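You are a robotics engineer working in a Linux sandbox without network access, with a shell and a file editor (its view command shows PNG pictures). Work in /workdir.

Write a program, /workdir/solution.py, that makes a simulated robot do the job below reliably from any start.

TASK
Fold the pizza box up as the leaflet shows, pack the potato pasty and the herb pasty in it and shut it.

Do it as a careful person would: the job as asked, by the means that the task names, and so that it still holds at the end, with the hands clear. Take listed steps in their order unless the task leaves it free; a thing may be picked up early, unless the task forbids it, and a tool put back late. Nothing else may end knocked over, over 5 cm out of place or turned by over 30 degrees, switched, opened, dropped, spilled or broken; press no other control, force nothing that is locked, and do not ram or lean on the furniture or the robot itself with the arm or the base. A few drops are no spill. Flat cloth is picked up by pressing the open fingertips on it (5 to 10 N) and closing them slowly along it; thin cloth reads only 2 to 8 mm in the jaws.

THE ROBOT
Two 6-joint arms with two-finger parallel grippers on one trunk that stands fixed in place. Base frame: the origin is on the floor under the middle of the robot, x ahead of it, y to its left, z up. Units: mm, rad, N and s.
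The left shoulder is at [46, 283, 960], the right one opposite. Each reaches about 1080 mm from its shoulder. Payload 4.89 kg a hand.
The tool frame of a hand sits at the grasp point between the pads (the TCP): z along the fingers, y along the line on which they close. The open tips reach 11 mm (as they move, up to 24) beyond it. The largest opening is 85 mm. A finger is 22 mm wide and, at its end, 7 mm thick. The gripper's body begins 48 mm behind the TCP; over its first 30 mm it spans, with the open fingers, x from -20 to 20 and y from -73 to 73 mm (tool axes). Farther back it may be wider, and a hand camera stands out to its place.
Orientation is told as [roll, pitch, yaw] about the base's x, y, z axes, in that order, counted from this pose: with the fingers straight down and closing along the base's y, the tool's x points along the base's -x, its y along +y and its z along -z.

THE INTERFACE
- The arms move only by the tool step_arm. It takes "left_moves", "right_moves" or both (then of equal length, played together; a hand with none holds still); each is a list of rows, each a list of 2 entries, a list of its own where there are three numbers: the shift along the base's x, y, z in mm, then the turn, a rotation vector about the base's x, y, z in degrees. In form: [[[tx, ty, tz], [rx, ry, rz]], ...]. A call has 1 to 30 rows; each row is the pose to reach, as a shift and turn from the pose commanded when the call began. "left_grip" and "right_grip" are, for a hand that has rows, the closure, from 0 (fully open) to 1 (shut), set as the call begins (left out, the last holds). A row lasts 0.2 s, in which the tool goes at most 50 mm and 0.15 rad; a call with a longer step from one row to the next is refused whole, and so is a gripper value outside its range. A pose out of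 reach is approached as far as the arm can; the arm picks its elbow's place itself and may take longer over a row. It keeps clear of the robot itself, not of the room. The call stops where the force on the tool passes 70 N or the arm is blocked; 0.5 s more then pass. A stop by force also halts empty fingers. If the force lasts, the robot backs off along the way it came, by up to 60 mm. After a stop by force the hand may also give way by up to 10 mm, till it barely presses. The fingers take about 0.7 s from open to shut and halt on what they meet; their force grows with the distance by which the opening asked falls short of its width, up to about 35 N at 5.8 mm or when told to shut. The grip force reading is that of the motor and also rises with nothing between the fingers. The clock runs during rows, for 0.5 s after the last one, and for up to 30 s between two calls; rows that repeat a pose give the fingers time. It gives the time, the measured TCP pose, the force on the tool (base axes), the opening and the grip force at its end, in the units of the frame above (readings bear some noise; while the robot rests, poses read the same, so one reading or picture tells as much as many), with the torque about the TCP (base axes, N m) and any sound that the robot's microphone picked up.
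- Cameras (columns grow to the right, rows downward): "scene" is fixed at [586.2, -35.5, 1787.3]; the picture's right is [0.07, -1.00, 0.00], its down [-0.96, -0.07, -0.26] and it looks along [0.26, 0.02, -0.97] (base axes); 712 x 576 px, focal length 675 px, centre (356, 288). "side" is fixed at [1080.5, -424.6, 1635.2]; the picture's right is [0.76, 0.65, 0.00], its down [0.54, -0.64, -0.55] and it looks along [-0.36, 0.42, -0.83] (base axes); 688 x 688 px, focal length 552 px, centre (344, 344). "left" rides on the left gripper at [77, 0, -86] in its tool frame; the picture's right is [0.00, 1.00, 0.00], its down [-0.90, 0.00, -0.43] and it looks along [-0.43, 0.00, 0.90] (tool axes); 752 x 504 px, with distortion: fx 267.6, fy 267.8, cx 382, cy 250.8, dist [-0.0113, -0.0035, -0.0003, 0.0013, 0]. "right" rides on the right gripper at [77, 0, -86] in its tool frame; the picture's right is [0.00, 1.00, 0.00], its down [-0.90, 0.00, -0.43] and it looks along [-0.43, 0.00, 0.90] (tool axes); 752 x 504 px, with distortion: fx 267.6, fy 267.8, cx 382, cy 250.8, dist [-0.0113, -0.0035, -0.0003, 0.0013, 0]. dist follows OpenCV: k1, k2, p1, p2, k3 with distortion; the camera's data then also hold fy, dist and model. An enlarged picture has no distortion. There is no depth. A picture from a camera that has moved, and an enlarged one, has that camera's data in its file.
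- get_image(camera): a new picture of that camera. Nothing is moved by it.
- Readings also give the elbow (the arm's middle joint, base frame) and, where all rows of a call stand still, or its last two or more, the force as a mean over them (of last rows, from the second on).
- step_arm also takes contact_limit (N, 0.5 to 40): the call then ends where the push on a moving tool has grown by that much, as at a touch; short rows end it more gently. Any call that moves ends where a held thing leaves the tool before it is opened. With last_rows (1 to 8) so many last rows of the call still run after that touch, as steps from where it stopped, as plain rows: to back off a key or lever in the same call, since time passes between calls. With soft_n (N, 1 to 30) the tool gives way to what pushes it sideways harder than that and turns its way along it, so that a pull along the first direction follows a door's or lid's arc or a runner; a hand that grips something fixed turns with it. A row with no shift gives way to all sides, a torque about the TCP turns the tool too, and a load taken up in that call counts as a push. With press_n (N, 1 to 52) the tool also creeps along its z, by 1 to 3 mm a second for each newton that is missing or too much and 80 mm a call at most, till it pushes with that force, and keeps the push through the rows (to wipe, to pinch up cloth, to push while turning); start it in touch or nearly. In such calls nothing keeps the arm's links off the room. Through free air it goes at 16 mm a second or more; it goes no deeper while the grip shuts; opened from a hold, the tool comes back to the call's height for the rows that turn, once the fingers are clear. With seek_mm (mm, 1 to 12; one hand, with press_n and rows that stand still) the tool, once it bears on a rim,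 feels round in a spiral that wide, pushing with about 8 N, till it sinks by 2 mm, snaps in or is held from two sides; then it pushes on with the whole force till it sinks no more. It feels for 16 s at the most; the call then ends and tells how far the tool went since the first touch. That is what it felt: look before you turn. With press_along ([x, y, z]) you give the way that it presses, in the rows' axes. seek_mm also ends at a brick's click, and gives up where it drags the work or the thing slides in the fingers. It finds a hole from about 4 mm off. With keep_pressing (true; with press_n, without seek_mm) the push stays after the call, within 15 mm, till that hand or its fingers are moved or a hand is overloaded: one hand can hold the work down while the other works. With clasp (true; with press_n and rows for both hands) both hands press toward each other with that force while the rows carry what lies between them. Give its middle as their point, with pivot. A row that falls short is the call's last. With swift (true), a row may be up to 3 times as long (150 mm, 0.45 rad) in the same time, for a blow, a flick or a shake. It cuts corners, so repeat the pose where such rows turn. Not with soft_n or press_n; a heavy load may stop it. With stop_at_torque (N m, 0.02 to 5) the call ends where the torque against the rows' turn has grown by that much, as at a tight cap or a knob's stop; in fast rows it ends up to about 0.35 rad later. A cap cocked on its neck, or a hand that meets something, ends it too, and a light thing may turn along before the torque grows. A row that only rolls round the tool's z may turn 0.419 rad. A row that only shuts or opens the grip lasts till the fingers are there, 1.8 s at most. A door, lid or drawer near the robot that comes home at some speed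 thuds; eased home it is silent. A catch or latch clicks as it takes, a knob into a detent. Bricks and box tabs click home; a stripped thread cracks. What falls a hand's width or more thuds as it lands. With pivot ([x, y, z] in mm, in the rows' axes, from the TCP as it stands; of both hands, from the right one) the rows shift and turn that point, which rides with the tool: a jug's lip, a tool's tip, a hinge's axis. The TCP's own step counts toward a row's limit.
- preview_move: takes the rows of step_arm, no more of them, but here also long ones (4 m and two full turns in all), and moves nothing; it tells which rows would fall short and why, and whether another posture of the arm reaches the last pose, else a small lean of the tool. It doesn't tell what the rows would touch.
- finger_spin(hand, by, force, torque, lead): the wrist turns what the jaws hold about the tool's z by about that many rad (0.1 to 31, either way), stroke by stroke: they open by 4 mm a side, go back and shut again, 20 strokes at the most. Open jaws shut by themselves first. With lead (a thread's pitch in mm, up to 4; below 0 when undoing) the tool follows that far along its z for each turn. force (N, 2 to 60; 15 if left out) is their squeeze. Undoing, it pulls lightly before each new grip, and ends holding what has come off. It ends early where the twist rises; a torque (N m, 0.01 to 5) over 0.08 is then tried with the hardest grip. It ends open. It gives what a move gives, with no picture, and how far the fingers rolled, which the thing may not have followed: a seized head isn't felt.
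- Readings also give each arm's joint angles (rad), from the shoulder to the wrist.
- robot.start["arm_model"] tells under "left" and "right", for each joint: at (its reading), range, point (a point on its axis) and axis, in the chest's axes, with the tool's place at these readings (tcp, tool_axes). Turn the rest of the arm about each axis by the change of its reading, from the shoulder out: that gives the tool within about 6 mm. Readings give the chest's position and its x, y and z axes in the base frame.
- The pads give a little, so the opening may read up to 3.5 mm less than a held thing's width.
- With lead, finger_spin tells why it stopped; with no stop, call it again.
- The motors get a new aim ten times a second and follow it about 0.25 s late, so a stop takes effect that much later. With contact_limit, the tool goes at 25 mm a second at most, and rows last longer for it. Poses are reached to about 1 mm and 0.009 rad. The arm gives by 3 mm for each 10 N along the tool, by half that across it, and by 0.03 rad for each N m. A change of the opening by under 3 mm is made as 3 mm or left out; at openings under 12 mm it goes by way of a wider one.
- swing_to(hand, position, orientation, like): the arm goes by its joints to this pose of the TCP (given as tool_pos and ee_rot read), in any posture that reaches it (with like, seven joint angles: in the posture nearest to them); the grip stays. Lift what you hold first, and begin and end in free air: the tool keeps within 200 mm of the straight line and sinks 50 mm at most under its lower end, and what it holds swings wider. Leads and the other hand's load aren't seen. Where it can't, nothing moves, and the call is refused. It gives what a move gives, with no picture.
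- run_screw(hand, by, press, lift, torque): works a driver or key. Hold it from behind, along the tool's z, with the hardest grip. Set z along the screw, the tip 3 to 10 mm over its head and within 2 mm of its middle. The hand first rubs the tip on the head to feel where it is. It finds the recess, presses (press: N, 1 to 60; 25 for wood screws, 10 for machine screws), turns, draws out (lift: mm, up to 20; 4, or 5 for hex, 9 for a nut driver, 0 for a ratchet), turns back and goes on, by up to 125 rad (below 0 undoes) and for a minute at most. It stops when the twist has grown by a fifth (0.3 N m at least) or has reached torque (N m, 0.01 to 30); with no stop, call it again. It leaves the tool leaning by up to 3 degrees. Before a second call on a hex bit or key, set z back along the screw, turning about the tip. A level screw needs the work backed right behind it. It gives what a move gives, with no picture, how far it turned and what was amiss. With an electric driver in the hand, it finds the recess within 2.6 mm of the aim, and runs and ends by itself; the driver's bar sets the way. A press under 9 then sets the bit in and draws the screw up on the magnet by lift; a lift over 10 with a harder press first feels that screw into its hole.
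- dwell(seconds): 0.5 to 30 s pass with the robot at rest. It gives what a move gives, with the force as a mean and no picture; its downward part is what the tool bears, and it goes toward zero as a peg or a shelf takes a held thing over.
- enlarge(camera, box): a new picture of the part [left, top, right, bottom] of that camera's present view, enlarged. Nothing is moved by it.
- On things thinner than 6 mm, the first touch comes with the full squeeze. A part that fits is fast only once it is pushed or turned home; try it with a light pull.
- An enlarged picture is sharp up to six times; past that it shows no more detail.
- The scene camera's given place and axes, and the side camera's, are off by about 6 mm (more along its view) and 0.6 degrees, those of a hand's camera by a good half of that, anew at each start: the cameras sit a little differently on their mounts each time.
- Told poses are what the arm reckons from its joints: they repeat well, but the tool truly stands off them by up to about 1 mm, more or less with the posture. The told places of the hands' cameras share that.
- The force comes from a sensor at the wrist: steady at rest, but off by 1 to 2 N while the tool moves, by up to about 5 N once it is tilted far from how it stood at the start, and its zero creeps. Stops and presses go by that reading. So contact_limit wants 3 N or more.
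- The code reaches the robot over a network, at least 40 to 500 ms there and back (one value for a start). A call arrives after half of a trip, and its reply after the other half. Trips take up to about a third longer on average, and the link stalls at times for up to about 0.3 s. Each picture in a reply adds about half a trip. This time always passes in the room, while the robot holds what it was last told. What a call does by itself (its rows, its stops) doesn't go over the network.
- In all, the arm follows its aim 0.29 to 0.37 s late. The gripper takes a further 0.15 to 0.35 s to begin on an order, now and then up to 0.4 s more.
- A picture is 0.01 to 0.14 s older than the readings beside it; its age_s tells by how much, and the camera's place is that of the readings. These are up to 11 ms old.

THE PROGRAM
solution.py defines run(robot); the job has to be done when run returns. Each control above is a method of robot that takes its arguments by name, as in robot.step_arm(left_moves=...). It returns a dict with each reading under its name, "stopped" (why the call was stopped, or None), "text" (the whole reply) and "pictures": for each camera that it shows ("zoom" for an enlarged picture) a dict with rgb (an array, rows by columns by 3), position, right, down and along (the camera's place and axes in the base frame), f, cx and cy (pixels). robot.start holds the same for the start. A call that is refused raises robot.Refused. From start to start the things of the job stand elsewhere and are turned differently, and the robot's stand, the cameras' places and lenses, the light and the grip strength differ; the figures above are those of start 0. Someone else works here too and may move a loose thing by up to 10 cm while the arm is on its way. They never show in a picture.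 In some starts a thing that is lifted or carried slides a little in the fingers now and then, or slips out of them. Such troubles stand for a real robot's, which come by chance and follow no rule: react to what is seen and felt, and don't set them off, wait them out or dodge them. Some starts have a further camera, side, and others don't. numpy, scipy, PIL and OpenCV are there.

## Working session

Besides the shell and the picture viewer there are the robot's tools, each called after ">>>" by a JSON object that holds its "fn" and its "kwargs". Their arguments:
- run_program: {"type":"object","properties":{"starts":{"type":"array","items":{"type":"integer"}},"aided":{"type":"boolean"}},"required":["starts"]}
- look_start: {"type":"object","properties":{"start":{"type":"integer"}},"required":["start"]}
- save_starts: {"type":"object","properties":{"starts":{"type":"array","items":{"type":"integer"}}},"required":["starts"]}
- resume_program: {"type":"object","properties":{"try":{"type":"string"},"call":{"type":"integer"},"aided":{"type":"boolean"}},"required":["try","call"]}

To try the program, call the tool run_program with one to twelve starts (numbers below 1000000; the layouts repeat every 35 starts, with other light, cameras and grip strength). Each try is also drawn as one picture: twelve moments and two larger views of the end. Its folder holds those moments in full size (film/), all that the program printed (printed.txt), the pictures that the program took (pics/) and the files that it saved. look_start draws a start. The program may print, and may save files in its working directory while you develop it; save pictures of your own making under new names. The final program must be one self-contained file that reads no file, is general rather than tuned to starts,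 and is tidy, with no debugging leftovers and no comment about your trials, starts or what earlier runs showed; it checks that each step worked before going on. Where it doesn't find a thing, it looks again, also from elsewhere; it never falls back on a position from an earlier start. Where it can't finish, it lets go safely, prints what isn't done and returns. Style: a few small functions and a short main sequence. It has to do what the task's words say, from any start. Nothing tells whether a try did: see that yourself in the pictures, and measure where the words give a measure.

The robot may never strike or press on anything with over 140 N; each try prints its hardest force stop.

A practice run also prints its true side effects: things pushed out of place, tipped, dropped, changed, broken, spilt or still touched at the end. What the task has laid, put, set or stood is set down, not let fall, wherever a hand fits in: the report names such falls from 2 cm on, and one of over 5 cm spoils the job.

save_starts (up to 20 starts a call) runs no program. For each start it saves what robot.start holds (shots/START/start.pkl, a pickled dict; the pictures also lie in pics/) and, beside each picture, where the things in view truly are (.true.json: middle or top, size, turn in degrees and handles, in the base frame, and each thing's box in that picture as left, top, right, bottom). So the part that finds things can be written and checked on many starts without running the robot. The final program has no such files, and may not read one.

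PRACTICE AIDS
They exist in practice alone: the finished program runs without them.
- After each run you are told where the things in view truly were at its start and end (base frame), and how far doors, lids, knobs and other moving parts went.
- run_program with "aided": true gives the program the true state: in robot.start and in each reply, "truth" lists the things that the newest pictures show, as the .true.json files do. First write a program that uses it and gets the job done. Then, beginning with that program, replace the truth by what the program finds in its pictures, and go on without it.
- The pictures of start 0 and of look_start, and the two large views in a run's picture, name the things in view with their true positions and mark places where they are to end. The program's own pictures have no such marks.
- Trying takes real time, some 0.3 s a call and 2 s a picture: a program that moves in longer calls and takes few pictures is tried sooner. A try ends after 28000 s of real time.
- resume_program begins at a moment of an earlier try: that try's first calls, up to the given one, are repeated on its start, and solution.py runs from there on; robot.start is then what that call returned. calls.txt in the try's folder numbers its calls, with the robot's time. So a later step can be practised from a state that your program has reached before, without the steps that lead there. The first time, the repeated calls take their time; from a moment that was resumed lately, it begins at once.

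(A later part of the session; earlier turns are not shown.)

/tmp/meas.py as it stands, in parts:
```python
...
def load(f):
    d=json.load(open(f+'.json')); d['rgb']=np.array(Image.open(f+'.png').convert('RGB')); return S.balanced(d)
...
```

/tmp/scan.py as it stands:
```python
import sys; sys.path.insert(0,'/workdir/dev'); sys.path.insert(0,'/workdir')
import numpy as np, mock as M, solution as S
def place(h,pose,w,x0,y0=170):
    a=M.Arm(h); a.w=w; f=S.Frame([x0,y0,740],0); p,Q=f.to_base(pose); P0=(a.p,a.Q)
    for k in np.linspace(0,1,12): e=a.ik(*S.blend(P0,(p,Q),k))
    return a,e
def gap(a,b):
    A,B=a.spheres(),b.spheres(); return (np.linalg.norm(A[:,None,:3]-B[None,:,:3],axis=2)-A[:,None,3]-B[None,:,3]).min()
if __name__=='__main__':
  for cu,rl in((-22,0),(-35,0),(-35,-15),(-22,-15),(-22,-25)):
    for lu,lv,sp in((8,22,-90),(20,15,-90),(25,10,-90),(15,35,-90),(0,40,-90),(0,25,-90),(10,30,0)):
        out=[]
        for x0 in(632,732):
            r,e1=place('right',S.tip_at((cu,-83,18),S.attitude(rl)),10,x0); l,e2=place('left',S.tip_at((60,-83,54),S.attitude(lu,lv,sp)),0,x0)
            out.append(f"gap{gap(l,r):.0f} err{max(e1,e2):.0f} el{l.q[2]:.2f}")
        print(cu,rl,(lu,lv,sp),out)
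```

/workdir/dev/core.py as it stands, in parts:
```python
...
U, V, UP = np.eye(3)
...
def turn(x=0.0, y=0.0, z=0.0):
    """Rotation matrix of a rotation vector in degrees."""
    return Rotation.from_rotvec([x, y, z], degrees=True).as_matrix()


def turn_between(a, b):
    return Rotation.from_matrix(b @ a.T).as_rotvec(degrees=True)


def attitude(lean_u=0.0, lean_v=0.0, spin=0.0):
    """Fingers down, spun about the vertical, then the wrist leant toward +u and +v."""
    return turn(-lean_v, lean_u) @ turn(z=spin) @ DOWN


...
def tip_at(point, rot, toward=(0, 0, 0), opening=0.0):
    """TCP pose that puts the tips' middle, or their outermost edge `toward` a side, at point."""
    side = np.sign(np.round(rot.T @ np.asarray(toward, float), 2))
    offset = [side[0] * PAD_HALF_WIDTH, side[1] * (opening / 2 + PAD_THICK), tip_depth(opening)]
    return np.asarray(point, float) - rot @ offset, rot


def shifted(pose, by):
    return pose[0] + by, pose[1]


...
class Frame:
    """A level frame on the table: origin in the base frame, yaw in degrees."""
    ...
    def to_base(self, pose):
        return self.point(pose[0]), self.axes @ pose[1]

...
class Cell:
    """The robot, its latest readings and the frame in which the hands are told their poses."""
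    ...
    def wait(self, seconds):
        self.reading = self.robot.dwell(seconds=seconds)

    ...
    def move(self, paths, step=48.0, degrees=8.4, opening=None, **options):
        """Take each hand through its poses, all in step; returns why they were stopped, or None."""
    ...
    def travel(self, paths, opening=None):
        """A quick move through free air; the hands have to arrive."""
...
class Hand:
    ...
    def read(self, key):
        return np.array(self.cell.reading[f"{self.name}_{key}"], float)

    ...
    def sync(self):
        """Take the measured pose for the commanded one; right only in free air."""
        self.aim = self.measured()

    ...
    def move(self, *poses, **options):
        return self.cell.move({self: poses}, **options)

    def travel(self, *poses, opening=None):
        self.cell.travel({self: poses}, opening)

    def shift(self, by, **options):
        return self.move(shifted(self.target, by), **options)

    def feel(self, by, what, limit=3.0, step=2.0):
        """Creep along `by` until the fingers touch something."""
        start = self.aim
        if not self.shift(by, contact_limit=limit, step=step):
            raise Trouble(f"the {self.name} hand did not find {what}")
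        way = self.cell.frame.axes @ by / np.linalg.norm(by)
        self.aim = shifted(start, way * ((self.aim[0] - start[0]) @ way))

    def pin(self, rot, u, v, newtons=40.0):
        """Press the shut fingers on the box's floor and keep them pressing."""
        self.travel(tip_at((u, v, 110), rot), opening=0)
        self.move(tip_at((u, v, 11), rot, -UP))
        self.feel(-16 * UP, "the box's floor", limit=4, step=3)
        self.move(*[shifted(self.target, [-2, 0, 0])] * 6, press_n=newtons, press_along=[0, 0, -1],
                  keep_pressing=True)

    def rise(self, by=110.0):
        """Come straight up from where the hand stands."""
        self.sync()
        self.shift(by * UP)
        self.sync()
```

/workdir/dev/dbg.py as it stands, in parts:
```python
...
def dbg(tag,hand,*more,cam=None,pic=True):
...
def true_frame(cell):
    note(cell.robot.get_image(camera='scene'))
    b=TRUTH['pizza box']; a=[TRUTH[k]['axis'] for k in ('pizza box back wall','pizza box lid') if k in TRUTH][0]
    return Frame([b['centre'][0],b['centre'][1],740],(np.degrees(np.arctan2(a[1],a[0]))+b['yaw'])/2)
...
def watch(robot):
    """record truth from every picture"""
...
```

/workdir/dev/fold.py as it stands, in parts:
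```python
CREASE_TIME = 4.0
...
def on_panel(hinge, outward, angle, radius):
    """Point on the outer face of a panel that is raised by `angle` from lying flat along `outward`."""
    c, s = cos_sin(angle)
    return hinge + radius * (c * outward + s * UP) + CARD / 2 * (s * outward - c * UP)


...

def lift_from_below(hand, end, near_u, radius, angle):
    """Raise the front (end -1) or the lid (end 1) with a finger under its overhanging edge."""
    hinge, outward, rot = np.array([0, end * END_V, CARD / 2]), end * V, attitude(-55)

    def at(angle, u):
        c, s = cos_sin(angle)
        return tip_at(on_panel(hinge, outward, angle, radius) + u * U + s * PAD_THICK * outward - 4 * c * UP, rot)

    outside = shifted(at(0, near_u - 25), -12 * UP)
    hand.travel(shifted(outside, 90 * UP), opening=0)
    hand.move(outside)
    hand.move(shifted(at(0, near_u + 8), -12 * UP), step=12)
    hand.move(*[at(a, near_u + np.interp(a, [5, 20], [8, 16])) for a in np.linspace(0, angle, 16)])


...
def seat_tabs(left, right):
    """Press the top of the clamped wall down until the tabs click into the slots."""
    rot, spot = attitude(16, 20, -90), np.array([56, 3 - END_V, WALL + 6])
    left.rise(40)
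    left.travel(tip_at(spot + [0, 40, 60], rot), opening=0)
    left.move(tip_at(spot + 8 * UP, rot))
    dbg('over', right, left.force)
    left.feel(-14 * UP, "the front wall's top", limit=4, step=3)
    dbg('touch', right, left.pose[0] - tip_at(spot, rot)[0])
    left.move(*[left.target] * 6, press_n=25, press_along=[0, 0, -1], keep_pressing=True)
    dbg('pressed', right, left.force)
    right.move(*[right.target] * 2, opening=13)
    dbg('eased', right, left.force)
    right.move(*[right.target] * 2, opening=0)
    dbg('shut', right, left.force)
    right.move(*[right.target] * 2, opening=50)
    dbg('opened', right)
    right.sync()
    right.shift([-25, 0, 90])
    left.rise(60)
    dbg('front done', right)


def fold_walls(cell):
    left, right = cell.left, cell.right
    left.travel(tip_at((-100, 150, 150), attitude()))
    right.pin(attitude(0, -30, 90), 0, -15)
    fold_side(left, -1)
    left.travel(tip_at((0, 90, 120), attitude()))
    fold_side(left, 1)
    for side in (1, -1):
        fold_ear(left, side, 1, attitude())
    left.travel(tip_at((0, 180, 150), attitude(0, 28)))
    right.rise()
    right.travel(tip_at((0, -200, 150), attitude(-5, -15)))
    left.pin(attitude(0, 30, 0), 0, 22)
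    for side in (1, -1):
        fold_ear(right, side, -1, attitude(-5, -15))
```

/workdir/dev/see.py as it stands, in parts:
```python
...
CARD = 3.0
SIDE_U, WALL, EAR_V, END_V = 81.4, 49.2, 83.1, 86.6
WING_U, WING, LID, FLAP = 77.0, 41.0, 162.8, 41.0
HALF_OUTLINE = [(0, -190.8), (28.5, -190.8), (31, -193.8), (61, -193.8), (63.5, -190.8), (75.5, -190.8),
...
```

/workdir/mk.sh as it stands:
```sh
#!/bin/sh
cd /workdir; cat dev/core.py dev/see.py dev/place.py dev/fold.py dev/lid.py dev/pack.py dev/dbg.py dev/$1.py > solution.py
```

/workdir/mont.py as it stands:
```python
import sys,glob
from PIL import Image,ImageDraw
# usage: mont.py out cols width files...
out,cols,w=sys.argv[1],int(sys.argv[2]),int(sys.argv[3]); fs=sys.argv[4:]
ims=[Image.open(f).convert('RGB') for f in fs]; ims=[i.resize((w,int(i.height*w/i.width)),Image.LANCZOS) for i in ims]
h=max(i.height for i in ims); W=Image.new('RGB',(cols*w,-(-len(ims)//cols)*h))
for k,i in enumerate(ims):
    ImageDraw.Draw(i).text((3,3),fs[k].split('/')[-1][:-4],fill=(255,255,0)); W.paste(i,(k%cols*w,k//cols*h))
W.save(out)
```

```bash
cd /workdir
python3 - <<'E'
s=open('/workdir/dev/fold.py').read()
a=s.index("    dbg('over', right, left.force)"); b=s.index('def fold_walls')
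s=s[:a]+'''    press_tabs(left, right)


def press_tabs(left, right):
    left.feel(-14 * UP, "the front wall's top", limit=4, step=3)
    left.move(*[left.target] * 6, press_n=50, press_along=[0, 0, -1], keep_pressing=True)
    right.move(*[right.target] * 4, opening=16)
    dbg('eased', right, left.force)
    right.move(*[right.target] * 2, opening=50)
    right.sync()
    right.shift([-25, 0, 90])
    left.rise(60)
    dbg('front done', right)


'''+s[b:]
open('/workdir/dev/fold.py','w').write(s)
E
cat > dev/lid.py <<'E'
LID_REST = 50.0


def raised(pose, back, lid=0.0):
    """Where a pose on the flat lid gets to when the back wall's and the lid's creases are folded."""
    for v, angle in ((END_V + WALL, lid), (END_V, back)):
        hinge = np.array([0, v, CARD / 2])
        pose = hinge + turn(angle) @ (pose[0] - hinge), turn(angle) @ pose[1]
    return pose


def raise_back(hand):
    lift_from_below(hand, 1, -112, 95, 93)
    hand.cell.wait(CREASE_TIME)
    dbg('back lifted', hand, cam='side')
    hand.shift([0, 75, -15], step=20)
    hand.shift([-50, 10, 30])
    dbg('back let go', hand, cam='side')


def pinch_fold(hand, hinge, outward, radius, rot, low=LID_REST):
    """Take a wing or the flap between the pads and turn it in about its crease."""
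    def at(angle, back, away=0.0):
        fold = turn(*angle * np.cross(outward, UP))
        return raised(tip_at(hinge + fold @ (radius * outward - away * rot[:, 2]), fold @ rot), back)

    hand.travel(shifted(at(0, LID_REST, 60), 40 * UP), at(0, LID_REST, 60), opening=70)
    hand.move(at(0, LID_REST), step=20)
    hand.move(*[at(0, LID_REST)] * 3, opening=0)
    dbg('pinched', hand)
    path = [at(a, np.interp(a, [55, 110], [LID_REST, low])) for a in np.linspace(0, 110, 15)]
    hand.move(*path[1:])
    dbg('turned', hand)
    hand.move(*path[-2:6:-1])
    hand.move(*[path[7]] * 2, opening=50)
    hand.move(at(55, LID_REST, 70))
    dbg('let go', hand)


def iron_wing(hand, side):
    """Lay the lid back on the table and fold a wing nearly flat, so that it springs back to square."""
    hinge, outward, rot = np.array([side * WING_U, 215, CARD / 2]), side * U, attitude(-30 * side)

    def at(angle):
        if angle <= 120:
            return tip_at(on_panel(hinge, outward, angle, WING) + 16 * rot[:, 2], rot, -outward)
        return tip_at(on_panel(hinge, outward, angle, WING - 16 + (angle - 120) / 8), rot, -outward)

    descent = [(raised(at(45), back)[0], rot) for back in np.linspace(64, 0, 9)]
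    sweep = [at(a) for a in np.linspace(55, 160, 12)]
    hand.travel(shifted(descent[0], 60 * UP), opening=0)
    hand.move(*descent)
    dbg('lid down', hand)
    hand.move(*sweep)
    hand.cell.wait(CREASE_TIME)
    dbg('ironed', hand)
    hand.move(*sweep[::-2], *descent[::-1], shifted(descent[0], 60 * UP))
    dbg('wing done', hand)


def fold_lid(cell):
    left, right = cell.left, cell.right
    left.travel(tip_at((-100, 200, 170), attitude()))
    right.pin(attitude(0, -20), 0, 20, 48)
    raise_back(left)
    for side in (-1, 1):
        left.travel(tip_at((-60 + 100 * (side > 0), 300, 280), attitude(0, 40)))
        pinch_fold(left, np.array([side * WING_U, 258, CARD / 2]), side * U, 24,
                   turn(z=-25 * side) @ attitude(0, 90, 180 * (side > 0) * 0))
    pinch_fold(left, np.array([0, END_V + WALL + LID, CARD / 2]), V, 14, attitude(0, 90), low=20)
    for side in (1, -1):
        iron_wing(left, side)
    right.rise()


def shut_lid(cell):
    """Swing the lid down; a finger on the front wall holds the box and guides the flap in."""
    left, right = cell.left, cell.right
    horn = tip_at((0, -76.5, 57.5), attitude(0, -25, 90), V)
    right.travel(shifted(horn, 70 * UP), opening=0)
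    right.move(shifted(horn, 8 * UP))
    right.feel(-16 * UP, "the front wall's top", limit=4, step=3)
    dbg('horn', right, right.pose[0] - horn[0])
    right.move(*[shifted(right.target, [-2, 0, 0])] * 6, press_n=40, press_along=[0, 0, -1], keep_pressing=True)

    def at(back, lid=0.0):
        rot = attitude(0, 20, -90)
        end = np.array([0, END_V + WALL + LID, 0])
        if back + lid <= 70:
            return tip_at(raised((end, rot), back, lid)[0] + 18 * rot[:, 2], rot, -V)
        return tip_at(raised((end - 18 * V, rot), back, lid)[0], rot, -V if back + lid < 160 else -UP)

    rising = [at(back) for back in np.linspace(15, 90, 11)]
    left.travel(tip_at((0, 330, 260), attitude(0, 20, -90)), shifted(rising[0], [0, 25, 0]), opening=0)
    left.move(*rising)
    dbg('upright', left, right.force, cam='side')
    for angles in ((8, 16, 24, 32), (38, 44, 50, 56), (62, 68, 72), (75, 78, 81, 83)):
        left.move(*[at(90, lid) for lid in angles], step=12)
        dbg(f'lid {angles[-1]}', left, right.force, cam='side')
    right.sync()
    right.move(shifted(right.target, [0, -6, 5]), shifted(right.target, [0, -40, 30]), step=10)
    dbg('horn out', left, cam='side')
    left.move(at(90, 86), at(90, 89), step=4)
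    dbg('down', left, cam='side')
    left.move(*[left.target] * 8, press_n=15, press_along=[0, 0, -1])
    dbg('pressed', left, cam='side')
    left.rise()
    dbg('released', left, cam='side')
    cell.wait(5)
    dbg('later', left, cam='side')
E
sed -i 's/^WING_U, WING, LID, FLAP = 77.0, 41.0, 162.8, 41.0/WING_U, WING, LID, FLAP = 77.0, 40.0, 162.8, 41.0/' dev/see.py
cat > dev/t6.py <<'E'
def go(cell):
    fold_lid(cell)
    shut_lid(cell)
def mock_run(robot):
    cell=Cell(robot); cell.frame=true_frame(cell); go(cell)
def main(robot):
    cell=Cell(watch(robot)); cell.frame=Frame([634.2,169.7,740],0.87); cell.edge=579.6
    press_tabs(cell.left,cell.right)
    go(cell)
E
./mk.sh t6; D=4 python3 dev/mock.py 632 170 732 170 | cut -c1-170
```

```text
800 797 699 left.travel(tip_at((-100, 200, 170), attitude()) el1.85 lim1.4 s1.0 gap479 low242 | el1.77 lim1.4 s1.0 gap479 low242 1s
800 797 700 right.pin(attitude(0, -20), 0, 20, 48)           el1.21 lim1.0 s1.0 gap109 low72 | el0.82 lim0.8 s1.0 gap109 low72 7s
800 797 701 649 lift_from_below(hand, 1, -112, 95, 93)       ERR43 el2.33 lim0.0 s1.0 gap60 low-50 | el2.07 lim0.3 s1.0 gap60 low-32 8s
800 797 701 652 hand.shift([0, 75, -15], step=20)            el2.62 lim0.4 s1.0 gap73 low66 | el2.37 lim0.7 s1.0 gap73 low66 2s
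800 797 701 653 hand.shift([-50, 10, 30])                    el2.76 lim0.3 s1.0 gap136 low81 | el2.49 lim0.7 s1.0 gap136 low81 1s
800 797 703 left.travel(tip_at((-60 + 100 * (side > 0), 300, el1.40 lim1.3 s0.8 gap181 low151 | el1.05 lim1.3 s0.8 gap181 low151 3s
800 797 704 663 hand.travel(shifted(at(0, LID_REST, 60), 40  el0.65 lim1.0 s0.7 gap210 low206 | ERR703 el0.03 lim0.0 s0.7 gap138 low-158 3s
800 797 704 664 hand.move(at(0, LID_REST), step=20)          el0.82 lim1.0 s0.7 gap154 low165 | ERR702 el0.03 lim0.0 s0.7 gap134 low-158 3s
800 797 704 665 hand.move(*[at(0, LID_REST)] * 3, opening=0) el0.98 lim1.1 s0.7 gap163 low165 | ERR706 el0.03 lim0.0 s0.7 gap135 low-158 3s
800 797 704 668 hand.move(*path[1:])                         el0.99 lim1.0 s0.7 gap131 low178 | ERR910 el0.03 lim0.0 s0.7 gap95 low-160 7s
800 797 704 670 hand.move(*path[-2:6:-1])                    el1.30 lim1.1 s0.9 gap132 low210 | ERR754 el1.67 lim0.0 s0.9 gap132 low170 4s
800 797 704 671 hand.move(*[path[7]] * 2, opening=50)        el1.30 lim1.3 s0.9 gap131 low210 | ERR754 el2.04 lim0.0 s0.9 gap131 low183 2s
800 797 704 672 hand.move(at(55, LID_REST, 70))              el1.12 lim1.3 s0.9 gap158 low242 | ERR776 el2.00 lim0.0 s0.9 gap158 low193 2s
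800 797 706 663 hand.travel(shifted(at(0, LID_REST, 60), 40  el1.23 lim1.4 s0.8 gap201 low271 | ERR768 el0.03 lim0.0 s0.6 gap91 low178 2s
800 797 706 664 hand.move(at(0, LID_REST), step=20)          el1.69 lim1.6 s0.8 gap177 low225 | ERR157 el0.56 lim0.0 s0.8 gap73 low141 1s
800 797 706 665 hand.move(*[at(0, LID_REST)] * 3, opening=0) el1.76 lim1.6 s0.8 gap184 low225 | ERR133 el0.62 lim0.0 s0.8 gap78 low141 1s
800 797 706 668 hand.move(*path[1:])                         el1.78 lim0.7 s0.8 gap73 low135 | ERR182 el0.49 lim0.0 s0.8 gap13 low141 4s
800 797 706 670 hand.move(*path[-2:6:-1])                    el1.79 lim0.8 s0.8 gap87 low154 | ERR144 el0.49 lim0.0 s0.8 gap13 low141 2s
800 797 706 671 hand.move(*[path[7]] * 2, opening=50)        el1.79 lim1.1 s1.0 gap137 low246 | ERR129 el0.49 lim0.0 s1.0 gap57 low189 1s
800 797 706 672 hand.move(at(55, LID_REST, 70))              el1.68 lim1.1 s1.0 gap139 low280 | ERR136 el0.13 lim0.0 s1.0 gap80 low231 1s
800 797 708 687 hand.travel(shifted(descent[0], 60 * UP), op el1.67 lim1.2 s1.0 gap57 low218 | ERR148 el0.23 lim0.0 s1.0 gap-6 low141 3s
800 797 708 688 hand.move(*descent)                          el1.71 lim1.3 s1.0 gap56 low65 | ERR235 el0.56 lim0.0 s1.0 gap8 low141 6s
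800 797 708 690 hand.move(*sweep)                            el1.66 lim1.3 s1.0 gap95 low63 | ERR322 el0.03 lim0.0 s1.0 gap48 low93 6s
800 797 708 693 hand.move(*sweep[::-2], *descent[::-1], shif el1.66 lim1.3 s1.0 gap56 low63 | ERR322 el0.12 lim0.0 s1.0 gap-6 low84 8s
800 797 709 right.rise()                                     el1.19 lim1.0 s1.0 gap31 low109 | el0.79 lim0.9 s1.0 gap-59 low109 1s
800 798 716 right.travel(shifted(horn, 70 * UP), opening=0)  el1.26 lim1.2 s0.9 gap44 low179 | el0.88 lim1.0 s0.9 gap-43 low179 2s
800 798 717 right.move(shifted(horn, 8 * UP))                el1.53 lim1.2 s0.9 gap163 low117 | el1.20 lim1.1 s0.9 gap56 low117 1s
800 798 718 right.feel(-16 * UP, "the front wall's top", lim el1.55 lim1.2 s0.9 gap170 low109 | el1.22 lim1.1 s0.9 gap67 low109 1s
800 798 720 right.move(*[shifted(right.target, [-2, 0, 0])]  el1.56 lim1.2 s0.9 gap171 low109 | el1.23 lim1.1 s0.9 gap70 low109 2s
800 798 730 left.travel(tip_at((0, 330, 260), attitude(0, 20 el1.59 lim0.9 s1.0 gap206 low101 | ERR152 el0.12 lim0.0 s0.9 gap107 low141 3s
800 798 731 left.move(*rising)                               el1.79 lim1.0 s0.9 gap194 low101 | ERR148 el0.46 lim0.0 s0.9 gap185 low141 3s
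800 798 734 left.move(*[at(90, lid) for lid in angles], step el1.78 lim1.4 s0.9 gap7 low140 | ERR77 el0.22 lim0.0 s0.9 gap-19 low178 9s
800 798 737 right.move(shifted(right.target, [0, -6, 5]), sh el1.57 lim1.2 s0.9 gap12 low114 | el1.24 lim1.1 s0.9 gap-17 low114 2s
800 798 739 left.move(at(90, 86), at(90, 89), step=4)        el1.80 lim1.4 s0.9 gap43 low125 | ERR77 el0.27 lim0.0 s1.0 gap-3 low163 2s
800 798 741 left.move(*[left.target] * 8, press_n=15, press_ el1.80 lim1.4 s0.9 gap44 low125 | ERR77 el0.30 lim0.0 s1.0 gap-3 low163 2s
800 798 743 left.rise()                                      el1.71 lim1.5 s0.9 gap42 low162 | ERR139 el0.03 lim0.0 s1.0 gap10 low208 1s
```

```bash
cd /workdir; python3 - <<'E'
import pickle,numpy as np
np.set_printoptions(precision=2,suppress=True)
S=pickle.load(open('shots/0/start.pkl','rb'))
for h in('left','right'): print(np.array(S['arm_model'][h]['range']).T, S['arm_model'][h]['at'])
E
cat > /tmp/scan2.py <<'E'
import sys; sys.path.insert(0,'/tmp')
from scan import *
np.set_printoptions(precision=2,suppress=True)
for lu,lv,sp in((-55,0,0),(-45,0,0),(-40,0,0),(-45,25,0),(-45,25,-30),(-50,-20,0),(-40,35,-40)):
    for x0 in (622,):
        for pt in((-137,182,-12),(-104,182,-12),(-96,95,96),(-146,180,110)):
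            a,e=place('left',S.tip_at(pt,S.attitude(lu,lv,sp)),0,x0); print((lu,lv,sp),pt,f"{e:.0f}",a.q)
E
python3 /tmp/scan2.py
```

```text
[[-2.97 -1.66  0.    0.03 -1.15 -2.97 -3.05]
 [ 2.97  1.95  0.    2.86  4.76  2.97  3.05]] [0.10524, 0.07243, 0.0, 1.71374, 1.786, 1.56905, 0.1042]
[[-2.97 -1.66  0.    0.03 -1.15 -2.97 -3.05]
 [ 2.97  1.95  0.    2.86  4.76  2.97  3.05]] [-0.13299, 0.01728, 0.0, 1.82369, 1.84167, 1.5708, -0.13317]
(-55, 0, 0) (-137, 182, -12) 63 [-0.35  1.38  2.68  4.76  1.29 -0.2 ]
(-55, 0, 0) (-104, 182, -12) 1 [-0.29  1.23  2.6   4.76  1.33 -0.17]
(-55, 0, 0) (-96, 95, 96) 0 [0.08 0.67 2.63 4.25 1.64 0.05]
(-55, 0, 0) (-146, 180, 110) 9 [-0.35  0.79  2.86  4.6   1.28 -0.21]
(-45, 0, 0) (-137, 182, -12) 0 [-0.3   1.1   2.72  4.58  1.36 -0.21]
(-45, 0, 0) (-104, 182, -12) 0 [-0.26  0.99  2.64  4.4   1.39 -0.18]
(-45, 0, 0) (-96, 95, 96) 0 [0.07 0.44 2.61 3.84 1.62 0.05]
(-45, 0, 0) (-146, 180, 110) 0 [-0.3   0.34  2.85  3.95  1.36 -0.21]
(-40, 0, 0) (-137, 182, -12) 0 [-0.27  0.95  2.72  4.35  1.4  -0.21]
(-40, 0, 0) (-104, 182, -12) 0 [-0.24  0.87  2.64  4.19  1.42 -0.18]
(-40, 0, 0) (-96, 95, 96) 0 [0.07 0.35 2.58 3.63 1.62 0.05]
(-40, 0, 0) (-146, 180, 110) 0 [-0.28  0.18  2.8   3.66  1.39 -0.21]
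(-45, 25, 0) (-137, 182, -12) 0 [-0.71  1.15  2.77  4.32  0.75 -0.53]
(-45, 25, 0) (-104, 182, -12) 0 [-0.62  1.03  2.67  4.2   0.78 -0.42]
(-45, 25, 0) (-96, 95, 96) 0 [-0.29  0.53  2.7   3.95  0.97 -0.06]
(-45, 25, 0) (-146, 180, 110) 15 [-0.74  0.26  2.86  3.55  0.74 -0.56]
(-45, 25, -30) (-137, 182, -12) 0 [-0.71  1.15  2.77  4.32  0.75 -1.06]
(-45, 25, -30) (-104, 182, -12) 0 [-0.62  1.03  2.67  4.2   0.78 -0.94]
(-45, 25, -30) (-96, 95, 96) 0 [-0.29  0.53  2.7   3.95  0.97 -0.59]
(-45, 25, -30) (-146, 180, 110) 15 [-0.74  0.26  2.86  3.55  0.74 -1.09]
(-50, -20, 0) (-137, 182, -12) 0 [ 0.06  1.15  2.58  4.62  1.92 -0.11]
(-50, -20, 0) (-104, 182, -12) 0 [ 0.05  1.08  2.51  4.49  1.92 -0.11]
(-50, -20, 0) (-96, 95, 96) 0 [0.34 0.59 2.49 3.89 2.13 0.09]
(-50, -20, 0) (-146, 180, 110) 0 [ 0.07  0.58  2.74  4.21  1.93 -0.1 ]
(-40, 35, -40) (-137, 182, -12) 0 [-0.78  0.93  2.75  3.78  0.65 -1.43]
(-40, 35, -40) (-104, 182, -12) 0 [-0.69  0.89  2.65  3.75  0.66 -1.29]
(-40, 35, -40) (-96, 95, 96) 0 [-0.41  0.48  2.68  3.68  0.76 -0.88]
(-40, 35, -40) (-146, 180, 110) 0 [-0.8   0.09  2.82  2.98  0.65 -1.46]
```

```bash
cd /workdir; python3 - <<'E'
s=open('/workdir/dev/fold.py').read()
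s=s.replace("def lift_from_below(hand, end, near_u, radius, angle):","def lift_from_below(hand, end, near_u, radius, angle, lean=55):").replace("end * V, attitude(-55)","end * V, attitude(-lean)")
s=s.replace("outside = shifted(at(0, near_u - 25), -12 * UP)","outside = shifted(at(0, near_u - 20), -12 * UP)")
open('/workdir/dev/fold.py','w').write(s)
s=open('/workdir/dev/lid.py').read()
s=s.replace("lift_from_below(hand, 1, -112, 95, 93)","lift_from_below(hand, 1, -124, 100, 93, lean=42)")
s=s.replace("""    hand.shift([0, 75, -15], step=20)
    hand.shift([-50, 10, 30])
""","""    hand.shift([0, 90, -25], step=20)
    hand.shift([-35, 0, 0])
""")
s=s.replace("""side * U, 24,
                   turn(z=-25 * side) @ attitude(0, 90, 180 * (side > 0) * 0))""","""side * U, 26,
                   turn(z=-10 * side) @ attitude(0, 90), 102)""")
s=s.replace("def pinch_fold(hand, hinge, outward, radius, rot, low=LID_REST):","def pinch_fold(hand, hinge, outward, radius, rot, angle, low=LID_REST):")
s=s.replace("np.interp(a, [55, 110], [LID_REST, low])) for a in np.linspace(0, 110, 15)]","np.interp(a, [angle / 2, angle], [LID_REST, low])) for a in np.linspace(0, angle, 15)]")
s=s.replace("hand.move(at(55, LID_REST, 70))","hand.move(at(angle / 2, LID_REST, 50))").replace("hand.travel(shifted(at(0, LID_REST, 60), 40 * UP), at(0, LID_REST, 60), opening=70)","hand.travel(at(0, LID_REST, 45), opening=70)")
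s=s.replace("V, 14, attitude(0, 90), low=20)","V, 14, attitude(0, 90), 110, low=20)")
s=s.replace("left.travel(tip_at((-60 + 100 * (side > 0), 300, 280), attitude(0, 40)))","left.travel(*[tip_at((u, 290, 250), attitude(0, 40)) for u in (-140, side * 100)])")
s=s.replace("rot = attitude(0, 20, -90)\n","rot = attitude(0, np.interp(back + lid, [90, 150], [20, 38]), -90)\n").replace("end - 18 * V","end - np.interp(lid, [0, 60], [18, 32]) * V")
open('/workdir/dev/lid.py','w').write(s)
E
./mk.sh t6; D=4 python3 dev/mock.py 620 170 735 170 | cut -c1-170
```

```text
800 797 699 left.travel(tip_at((-100, 200, 170), attitude()) el1.86 lim1.4 s1.0 gap479 low242 | el1.77 lim1.4 s1.0 gap479 low242 1s
800 797 700 right.pin(attitude(0, -20), 0, 20, 48)           el1.24 lim1.0 s1.0 gap109 low72 | el0.80 lim0.8 s1.0 gap109 low72 7s
800 797 701 649 lift_from_below(hand, 1, -124, 100, 93, lean el2.38 lim0.3 s1.0 gap64 low0 | el2.09 lim0.7 s1.0 gap64 low0 8s
800 797 701 652 hand.shift([0, 90, -25], step=20)            el2.64 lim0.9 s1.0 gap76 low93 | el2.35 lim1.1 s1.0 gap76 low93 2s
800 797 701 653 hand.shift([-35, 0, 0])                      el2.82 lim0.7 s1.0 gap147 low93 | el2.50 lim1.1 s1.0 gap147 low93 1s
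800 797 703 left.travel(*[tip_at((u, 290, 250), attitude(0,  el1.32 lim1.4 s0.8 gap189 low155 | el0.83 lim1.1 s0.8 gap189 low155 4s
800 797 704 663 hand.travel(at(0, LID_REST, 45), opening=70) el1.26 lim1.3 s0.8 gap192 low216 | el0.70 lim1.0 s0.8 gap192 low216 2s
800 797 704 664 hand.move(at(0, LID_REST), step=20)          el1.30 lim1.3 s0.8 gap153 low182 | el0.75 lim1.0 s0.8 gap153 low182 3s
800 797 704 665 hand.move(*[at(0, LID_REST)] * 3, opening=0) el1.36 lim1.3 s0.8 gap162 low182 | el0.83 lim1.0 s0.8 gap162 low182 3s
800 797 704 668 hand.move(*path[1:])                         el1.36 lim0.9 s0.8 gap133 low186 | el0.84 lim1.0 s0.8 gap133 low186 7s
800 797 704 670 hand.move(*path[-2:6:-1])                    el1.48 lim1.1 s0.9 gap134 low193 | el1.01 lim1.1 s0.8 gap134 low193 4s
800 797 704 671 hand.move(*[path[7]] * 2, opening=50)        el1.48 lim1.4 s0.9 gap134 low195 | el1.01 lim1.1 s0.8 gap134 low195 2s
800 797 704 672 hand.move(at(angle / 2, LID_REST, 50))       el1.39 lim1.4 s0.9 gap155 low216 | el0.90 lim1.1 s0.8 gap155 low216 2s
800 797 706 663 hand.travel(at(0, LID_REST, 45), opening=70) el1.47 lim1.5 s0.8 gap184 low244 | el1.02 lim1.2 s0.8 gap184 low244 2s
800 797 706 664 hand.move(at(0, LID_REST), step=20)          el1.74 lim1.6 s0.8 gap177 low225 | el1.39 lim1.4 s0.8 gap177 low225 1s
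800 797 706 665 hand.move(*[at(0, LID_REST)] * 3, opening=0) el1.79 lim1.6 s0.8 gap184 low225 | el1.44 lim1.4 s0.8 gap184 low225 1s
800 797 706 668 hand.move(*path[1:])                         el1.81 lim0.7 s0.8 gap73 low135 | el1.46 lim0.7 s0.8 gap73 low135 4s
800 797 706 670 hand.move(*path[-2:6:-1])                    el1.83 lim0.8 s0.8 gap87 low154 | el1.47 lim0.8 s0.8 gap87 low154 2s
800 797 706 671 hand.move(*[path[7]] * 2, opening=50)        el1.83 lim1.1 s1.0 gap137 low246 | el1.47 lim1.1 s1.0 gap137 low246 1s
800 797 706 672 hand.move(at(angle / 2, LID_REST, 50))       el1.75 lim1.1 s1.0 gap138 low271 | el1.39 lim1.1 s1.0 gap138 low271 1s
800 797 708 687 hand.travel(shifted(descent[0], 60 * UP), op el1.70 lim1.2 s1.0 gap57 low218 | el1.33 lim1.2 s1.0 gap57 low218 3s
800 797 708 688 hand.move(*descent)                          el1.74 lim1.3 s1.0 gap56 low65 | el1.37 lim1.1 s1.0 gap56 low65 6s
800 797 708 690 hand.move(*sweep)                            el1.70 lim1.3 s1.0 gap95 low63 | el1.28 lim1.1 s1.0 gap95 low63 6s
800 797 708 693 hand.move(*sweep[::-2], *descent[::-1], shif el1.70 lim1.3 s1.0 gap56 low63 | el1.28 lim1.1 s1.0 gap56 low63 8s
800 797 709 right.rise()                                     el1.22 lim1.1 s1.0 gap31 low109 | el0.78 lim0.9 s1.0 gap31 low109 1s
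800 798 716 right.travel(shifted(horn, 70 * UP), opening=0)  el1.29 lim1.2 s0.9 gap44 low179 | el0.87 lim1.0 s0.9 gap44 low179 2s
800 798 717 right.move(shifted(horn, 8 * UP))                el1.57 lim1.2 s0.9 gap163 low117 | el1.19 lim1.1 s0.9 gap163 low117 1s
800 798 718 right.feel(-16 * UP, "the front wall's top", lim el1.58 lim1.2 s0.9 gap170 low109 | el1.21 lim1.0 s0.9 gap170 low109 1s
800 798 720 right.move(*[shifted(right.target, [-2, 0, 0])]  el1.59 lim1.2 s0.9 gap171 low109 | el1.22 lim1.1 s0.9 gap171 low109 2s
800 798 730 left.travel(tip_at((0, 330, 260), attitude(0, 20 el1.62 lim0.9 s1.0 gap206 low101 | el1.26 lim1.0 s1.0 gap206 low101 3s
800 798 731 left.move(*rising)                               el1.82 lim1.0 s0.9 gap194 low101 | el1.46 lim1.1 s0.9 gap194 low101 3s
800 798 734 left.move(*[at(90, lid) for lid in angles], step el1.83 lim1.4 s0.8 gap25 low101 | el1.47 lim1.2 s0.8 gap25 low101 8s
800 798 737 right.move(shifted(right.target, [0, -6, 5]), sh el1.60 lim1.2 s0.9 gap30 low114 | el1.23 lim1.1 s0.9 gap30 low114 2s
800 798 739 left.move(at(90, 86), at(90, 89), step=4)        el1.93 lim1.4 s0.8 gap60 low87 | el1.57 lim1.2 s0.8 gap60 low87 2s
800 798 741 left.move(*[left.target] * 8, press_n=15, press_ el1.94 lim1.4 s0.8 gap61 low87 | el1.57 lim1.2 s0.8 gap61 low87 2s
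800 798 743 left.rise()                                      el1.86 lim1.5 s0.8 gap60 low124 | el1.50 lim1.3 s0.8 gap60 low124 1s
```

```bash
cd /workdir; python3 - <<'E'
s=open('/workdir/dev/lid.py').read()
s=s.replace("""        iron_wing(left, side)
    right.rise()""","""        iron_wing(left, side)
    left.travel(tip_at((-60, 200, 270), attitude(0, 20)), tip_at((0, 330, 260), attitude(0, 20, -90)))
    right.rise()""")
s=s.replace("left.travel(tip_at((0, 330, 260), attitude(0, 20, -90)), shifted(rising[0], [0, 25, 0]), opening=0)","left.travel(shifted(rising[0], [0, 25, 0]), opening=0)")
open('/workdir/dev/lid.py','w').write(s)
E
./mk.sh t6; D=4 python3 dev/mock.py 620 170 735 170 | grep -c ERR
```

```text
0
```

>>> {"fn": "resume_program", "kwargs": {"try": "024_start0", "call": 130, "aided": true}}

```text
start 0: the program ran to its end; ended at 390 s after 100 calls; force stops 0; side effects: none; picture: runs/026_start0/film.png
truly, at the start (base frame, mm): pizza box middle [786.0, 38.0, 741.0], turned 4.0 degrees; potato pasty middle [869.0, -239.0, 763.0], turned -105.0 degrees; pizza box inside top [786.0, 40.0, 743.0], turned 4.0 degrees; herb pasty middle [963.0, -274.0, 763.0], turned -114.0 degrees; pizza box left lid wing middle [673.0, 251.0, 741.0], turned to 0.0 degrees (shut 90.0, open 0.0); pizza box left back ear middle [672.0, 140.0, 741.0], turned to 0.0 degrees (shut 90.0, open 0.0); pizza box lid middle [769.0, 255.0, 741.0], turned to 0.0 degrees (shut 90.0, open 0.0); pizza box back wall middle [778.0, 149.0, 741.0], turned to -0.0 degrees (shut 90.0, open 0.0); pizza box left side middle [680.0, 30.0, 741.0], turned to 0.0 degrees (shut 90.0, open 0.0); pizza box lid flap middle [762.0, 356.0, 741.0], turned to 0.0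 degrees (shut 90.0, open 0.0); pizza box left front ear middle [689.0, -82.0, 741.0], turned to -0.0 degrees (shut 90.0, open 0.0); pizza box inner wall middle [799.0, -128.0, 741.0], turned to 0.0 degrees (shut 90.0, open 0.0); pizza box right lid wing middle [865.0, 265.0, 741.0], turned to 0.0 degrees (shut 90.0, open 0.0)
truly, at the end (base frame, mm): pizza box middle [635.0, 168.0, 742.0], turned 0.0 degrees; potato pasty middle [869.0, -239.0, 763.0], turned -105.0 degrees; pizza box inside top [635.0, 169.0, 743.0], turned 0.0 degrees; herb pasty middle [963.0, -274.0, 763.0], turned -114.0 degrees; pizza box wall top middle [635.0, 84.0, 790.0], turned to 93.3 degrees (shut 90.0, open 0.0); pizza box front wall middle [635.0, 81.0, 766.0], turned to 89.4 degrees (shut 90.0, open 0.0); pizza box inner wall middle [635.0, 88.0, 766.0], turned to 85.9 degrees (shut 90.0, open 0.0); pizza box left side middle [553.0, 167.0, 766.0], turned to 89.8 degrees (shut 90.0, open 0.0); pizza box right side middle [716.0, 168.0, 766.0], turned to 89.8 degrees (shut 90.0, open 0.0); pizza box left back ear middle [580.0, 250.0, 766.0], turned to 91.7 degrees (shut 90.0, open 0.0); pizza box right back ear middle [688.0, 252.0, 766.0], turned to 89.6 degrees (shut 90.0, open 0.0); pizza box back wall middle [634.0, 279.0, 742.0], turned to -0.2 degrees (shut 90.0, open 0.0); pizza box lid middle [633.0, 385.0, 742.0], turned to 0.2 degrees (shut 90.0, open 0.0); pizza box left lid wing middle [537.0, 387.0, 742.0], turned to 0.2 degrees (shut 90.0, open 0.0); pizza box right lid wing middle [729.0, 389.0, 742.0], turned to 0.1 degrees (shut 90.0, open 0.0); pizza box lid flap middle [632.0, 486.0, 742.0], turned to -0.1 degrees (shut 90.0, open 0.0)
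truly, parts that move: pizza box left lid wing turns from 90 (shut) to 0 (open) degrees: 0 at the start, 0 to 0.2 on the way, 0.2 at the end; pizza box left back ear turns from 90 (shut) to 0 (open) degrees: 0 at the start, 0 to 91.8 on the way, 91.7 at the end; pizza box lid turns from 90 (shut) to 0 (open) degrees: 0 at the start, 0 to 0.2 on the way, 0.2 at the end; pizza box back wall turns from 90 (shut) to 0 (open) degrees: -0 at the start, -0.2 to -0 on the way, -0.2 at the end; pizza box left side turns from 90 (shut) to 0 (open) degrees: 0 at the start, 0 to 91.7 on the way, 89.8 at the end; pizza box lid flap turns from 90 (shut) to 0 (open) degrees: 0 at the start, -0.1 to 0.1 on the way, -0.1 at the end; pizza box left front ear turns from 90 (shut) to 0 (open) degrees: -0 at the start, -0 to 89.6 on the way, 89.6 at the end; pizza box inner wall turns from 90 (shut) to 0 (open) degrees: 0 at the start, 0 to 110.5 on the way, 85.9 at the end
  1.5] w=0.0 box [3 1 1] 1 Ls=90 Rs=90 Lfe=90 Lbe=92 Rbe=90 F=89 T=93 I=86
312s turned: e=[1.1 0.2 0.1] F=[0.4 0.5 1. ] w=0.0 box [3 1 1] 1 Ls=90 Rs=90 Lbe=92 Rbe=90 F=89 T=93 I=86
317s let go: e=[1.  0.3 0.3] F=[ 0.   0.1 -0.1] w=50.0 box [3 1 1] 1 Ls=90 Rs=90 Lfe=90 Lbe=92 Rbe=90 F=89 T=93 I=86
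322s lid down: e=[ 1.4  0.2 -0.3] F=[ 0.2 -1.3  1.7] w=0.0 box [3 1 1] 1 Ls=90 Rs=90 Lbe=92 Rbe=90 F=89 T=93 I=86
330s ironed: e=[1.5 0.4 0.3] F=[ 0.2 -1.   1.5] w=0.0 box [3 1 1] 1 Ls=90 Rs=90 Lbe=92 Rbe=90 F=89 T=93 I=86
334s wing done: e=[0.8 0.3 0.1] F=[ 0.2 -0.7  0.8] w=0.0 box [3 1 1] 1 Ls=90 Rs=90 Rfe=90 Lbe=92 Rbe=90 F=89 T=93 I=86
338s lid down: e=[ 1.1  0.1 -0.4] F=[-0.7  0.3  0.2] w=0.0 box [3 1 1] 0 Ls=90 Rs=90 Lbe=92 Rbe=90 F=89 T=93 I=86
346s ironed: e=[ 0.9 -0.2 -0. ] F=[-0.9  0.2  0.1] w=0.0 box [3 1 1] 0 Ls=90 Rs=90 Lbe=92 Rbe=90 F=89 T=93 I=86
351s wing done: e=[ 0.   0.1 -0.2] F=[-0.9  0.4 -0.5] w=0.0 box [3 1 1] 0 Ls=90 Rs=90 Lbe=92 Rbe=90 F=89 T=93 I=86
  360s EXTRA ["stopped in row 6 (right hand)=the force on the tool changed by as much as was asked; the commanded pose now lies on the row's line, as far along as the tool got"] []
360s horn: e=[ 0.4 -0.3  0. ] F=[1.2 0.5 0.6] w=0.0 box [1 0 1] 0 Ls=90 Rs=90 Lbe=92 Rbe=90 F=90 T=93 I=86 [ 0.4 -0.3 -1.7]
366s upright: e=[ 0.6 -0.1  0.2] F=[-0.4 -0.6  0.6] w=0.0 box [1 0 2] 0 Ls=90 Rs=90 Lbe=92 Rbe=90 F=90 T=93 I=86 [-3.  -0.4 38.9]
369s lid 32: e=[ 0.7  0.4 -0. ] F=[-0.6 -1.1  1. ] w=0.0 box [1 0 2] 0 Ls=90 Rs=90 Lbe=92 Rbe=90 F=90 T=93 I=86 [-3.2 -0.5 39.4]
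371s lid 56: e=[ 1.2  0.3 -0.2] F=[-0.7 -1.5  1.5] w=0.0 box [1 0 2] 0 Ls=90 Rs=90 Lbe=92 Rbe=90 F=90 T=93 I=86 [-2.7 -1.1 39.5]
373s lid 72: e=[ 1.2  0.1 -0.4] F=[-0.9 -1.4  0.6] w=0.0 box [1 0 2] 0 Ls=90 Rs=90 Lbe=92 Rbe=90 F=90 T=93 I=86 [-3.1 -0.3 39.3]
375s lid 83: e=[1.  0.1 0.3] F=[-1.1 -1.6  2. ] w=0.0 box [1 0 2] 0 Ls=90 Rs=90 Lbe=92 Rbe=90 F=90 T=93 I=86 [-2.7 -0.7 39.4]
377s horn out: e=[ 1.8  0.  -0.7] F=[-0.8 -1.6  1.5] w=0.0 box [ 1 -2  2] 0 Ls=90 Rs=90 Lbe=92 Rbe=90 F=89 T=93 I=86
380s down: e=[1.  0.4 0. ] F=[-1.1 -1.9  1.3] w=0.0 box [ 1 -2  2] 0 Ls=90 Rs=90 Lbe=92 Rbe=90 F=89 T=93 I=86
382s pressed: e=[  0.5   0.4 -26.4] F=[-1.5 -1.8  1.7] w=0.0 box [ 1 -2  2] 0 Ls=90 Rs=90 Lbe=92 Rbe=90 F=89 T=93 I=86
384s released: e=[0. 0. 0.] F=[-1.1 -1.7  1.1] w=0.0 box [ 1 -2  2] 0 Ls=90 Rs=90 Lbe=92 Rbe=90 F=89 T=93 I=86
390s later: e=[ 0.2 -0.  -0.1] F=[-1.3 -1.5  1. ] w=0.0 box [ 1 -2  2] 0 Ls=90 Rs=90 Lbe=92 Rbe=90 F=89 T=93 I=86
```

```bash
cd /workdir; head -8 runs/026_start0/printed.txt | cut -c1-200; ls runs/026_start0/pics/*.png | head -6; sed -n 130,152p runs/026_start0/calls.txt | tr '\n' ';'; python3 mont.py /tmp/m.png 2 688 $(ls runs/026_start0/pics/*side.png | sed -n 2,3p)
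```

```text
  230s EXTRA ["stopped in row 5 (left hand)=the force on the tool changed by as much as was asked; the commanded pose now lies on the row's line, as far along as the tool got"] []
  235s EXTRA ['heard=click, click'] ['heard: click, click']
235s eased: e=[ 0.5  0.1 -1.2] F=[0.  0.7 0.8] w=16.0 box [1 0 2] 1 Ls=90 Rs=90 Lfe=90 Rfe=90 Lbe=92 Rbe=90 F=90 T=95 I=85 [-13.6   2.   49.3]
239s front done: e=[ 0.2 -0.1 -0.1] F=[-0.5  0.7  0.8] w=50.0 box [1 0 2] 1 Ls=90 Rs=90 Rfe=90 Lbe=92 Rbe=90 F=90 T=95 I=85
  247s EXTRA ["stopped in row 6 (right hand)=the force on the tool changed by as much as was asked; the commanded pose now lies on the row's line, as far along as the tool got"] []
263s back lifted: e=[-0.5  0.2 48.7] F=[ 0.5 -1.6  1.3] w=0.0 box [2 0 1] 1 Ls=90 Rs=90 Rfe=90 Lbe=92 Rbe=90 F=89 T=93 I=86
266s back let go: e=[ 0.2 -0.1 48.3] F=[ 0.7 -1.2  1.6] w=0.0 box [2 0 1] 1 Ls=90 Rs=90 Rfe=90 Lbe=92 Rbe=90 F=89 T=93 I=86
269s astray: e=[-0.7 -0.1 48.8] F=[-1.7 -1.5  1.1] w=0.0   t: 269.1
runs/026_start0/pics/167_right.png
runs/026_start0/pics/172_right.png
runs/026_start0/pics/184_side.png
runs/026_start0/pics/188_side.png
runs/026_start0/pics/195_left.png
runs/026_start0/pics/197_left.png
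130 228.0 s step_arm;131 229.8 s step_arm;132 231.7 s step_arm;133 234.9 s step_arm;134 235.1 s get_image;135 236.9 s step_arm;136 238.0 s step_arm;137 239.1 s step_arm;138 239.2 s get_image;139 241.3 s step_arm;140 244.0 s step_arm;141 245.3 s step_arm;142 247.3 s step_arm;143 249.3 s step_arm;144 252.1 s step_arm;145 253.0 s step_arm;146 254.3 s step_arm;147 258.3 s step_arm;148 262.9 s dwell;149 263.0 s get_image;150 264.8 s step_arm;151 265.7 s step_arm;152 265.8 s get_image;
```

View /tmp/m.png

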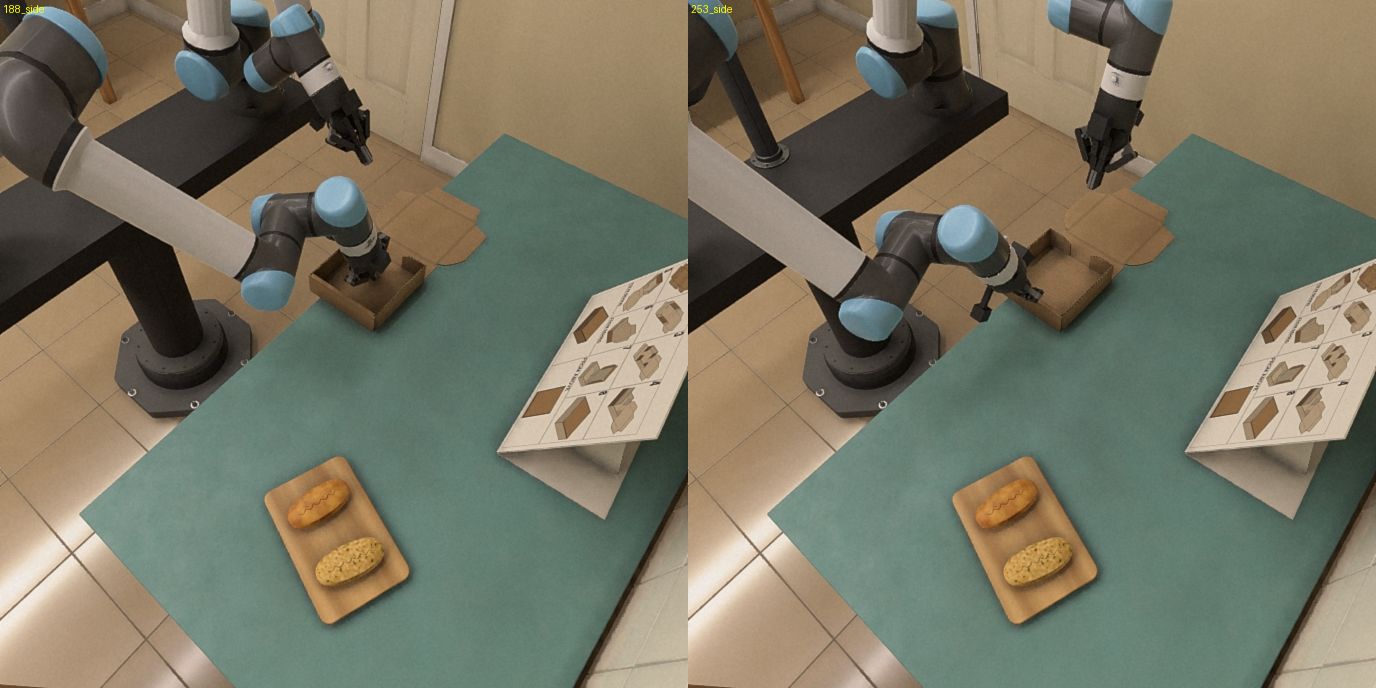

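```bash
cd /workdir; python3 - <<'E'
import pickle,numpy as np
for i in range(0,20):
    S=pickle.load(open(f'shots/{i}/start.pkl','rb')); print(S['chest position'],np.round(S['arm_model']['left']['point'][0]).tolist(),end=' | ')
E
cat > dev/t7.py <<'E'
def preview(hand,*poses):
    s=hand.aim; P=[hand.cell.frame.to_base(p) for p in poses]
    r=hand.cell.robot.preview_move(**{hand.name+'_moves':[[(p-s[0]).tolist(),turn_between(s[1],q).tolist()] for p,q in P]})
    return r['text']
def main(robot):
    cell=Cell(watch(robot)); cell.frame=Frame([622,169.7,740],0); cell.edge=570
    L=cell.left; L.rise(80); L.travel(tip_at((-100,200,170),attitude()))
    for lu,lv,sp in((-42,0,0),(-42,0,90),(-42,0,-90),(-30,0,0),(-45,-20,0),(-45,-35,0),(-40,25,0),(-15,50,-90),(0,50,-90)):
        rot=attitude(lu,lv,sp); pts=[(-144,187,78),(-144,187,-12),(-110,187,-12),(-108,90,100),(-108,180,75),(-143,180,75)]
        if lv==50: pts=[(-95,320,78),(-95,320,-12),(-95,275,-12),(-95,90,190)]
        t=preview(L,*[tip_at(p,rot) for p in pts]); print((lu,lv,sp),t[:330].replace('\n',' / '))
    L.travel(tip_at((-144,187,78),attitude(-42))); L.move(tip_at((-144,187,-12),attitude(-42))); print({k:v for k,v in cell.reading.items() if not k.startswith(('left_','right','chest','text','truth'))})
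E
./mk.sh t7
```

```text
[-0.2, 0.1, 960.0] [60.0, 420.0, 0.0] | [-0.1, 0.0, 959.7] [60.0, 420.0, 0.0] | [-0.0, 0.1, 960.1] [60.0, 420.0, 0.0] | [-0.0, -0.0, 959.9] [60.0, 420.0, 0.0] | [0.2, 0.0, 960.2] [60.0, 420.0, 0.0] | [0.1, -0.0, 960.0] [60.0, 420.0, 0.0] | [-0.0, -0.1, 959.9] [60.0, 420.0, 0.0] | [0.0, 0.0, 960.1] [60.0, 420.0, 0.0] | [-0.1, -0.1, 960.1] [60.0, 420.0, 0.0] | [-0.0, -0.1, 960.0] [60.0, 420.0, 0.0] | [-0.0, 0.1, 960.0] [60.0, 420.0, 0.0] | [-0.0, 0.1, 960.0] [60.0, 420.0, 0.0] | [-0.1, 0.0, 959.9] [60.0, 420.0, 0.0] | [-0.1, 0.1, 960.0] [60.0, 420.0, 0.0] | [0.0, 0.2, 960.1] [60.0, 420.0, 0.0] | [-0.0, 0.0, 960.0] [60.0, 420.0, 0.0] | [-0.0, 0.2, 959.9] [60.0, 420.0, 0.0] | [-0.1, 0.1, 959.8] [60.0, 420.0, 0.0] | [-0.1, -0.2, 960.1] [60.0, 420.0, 0.0] | [0.1, -0.2, 960.0] [60.0, 420.0, 0.0] | 
```

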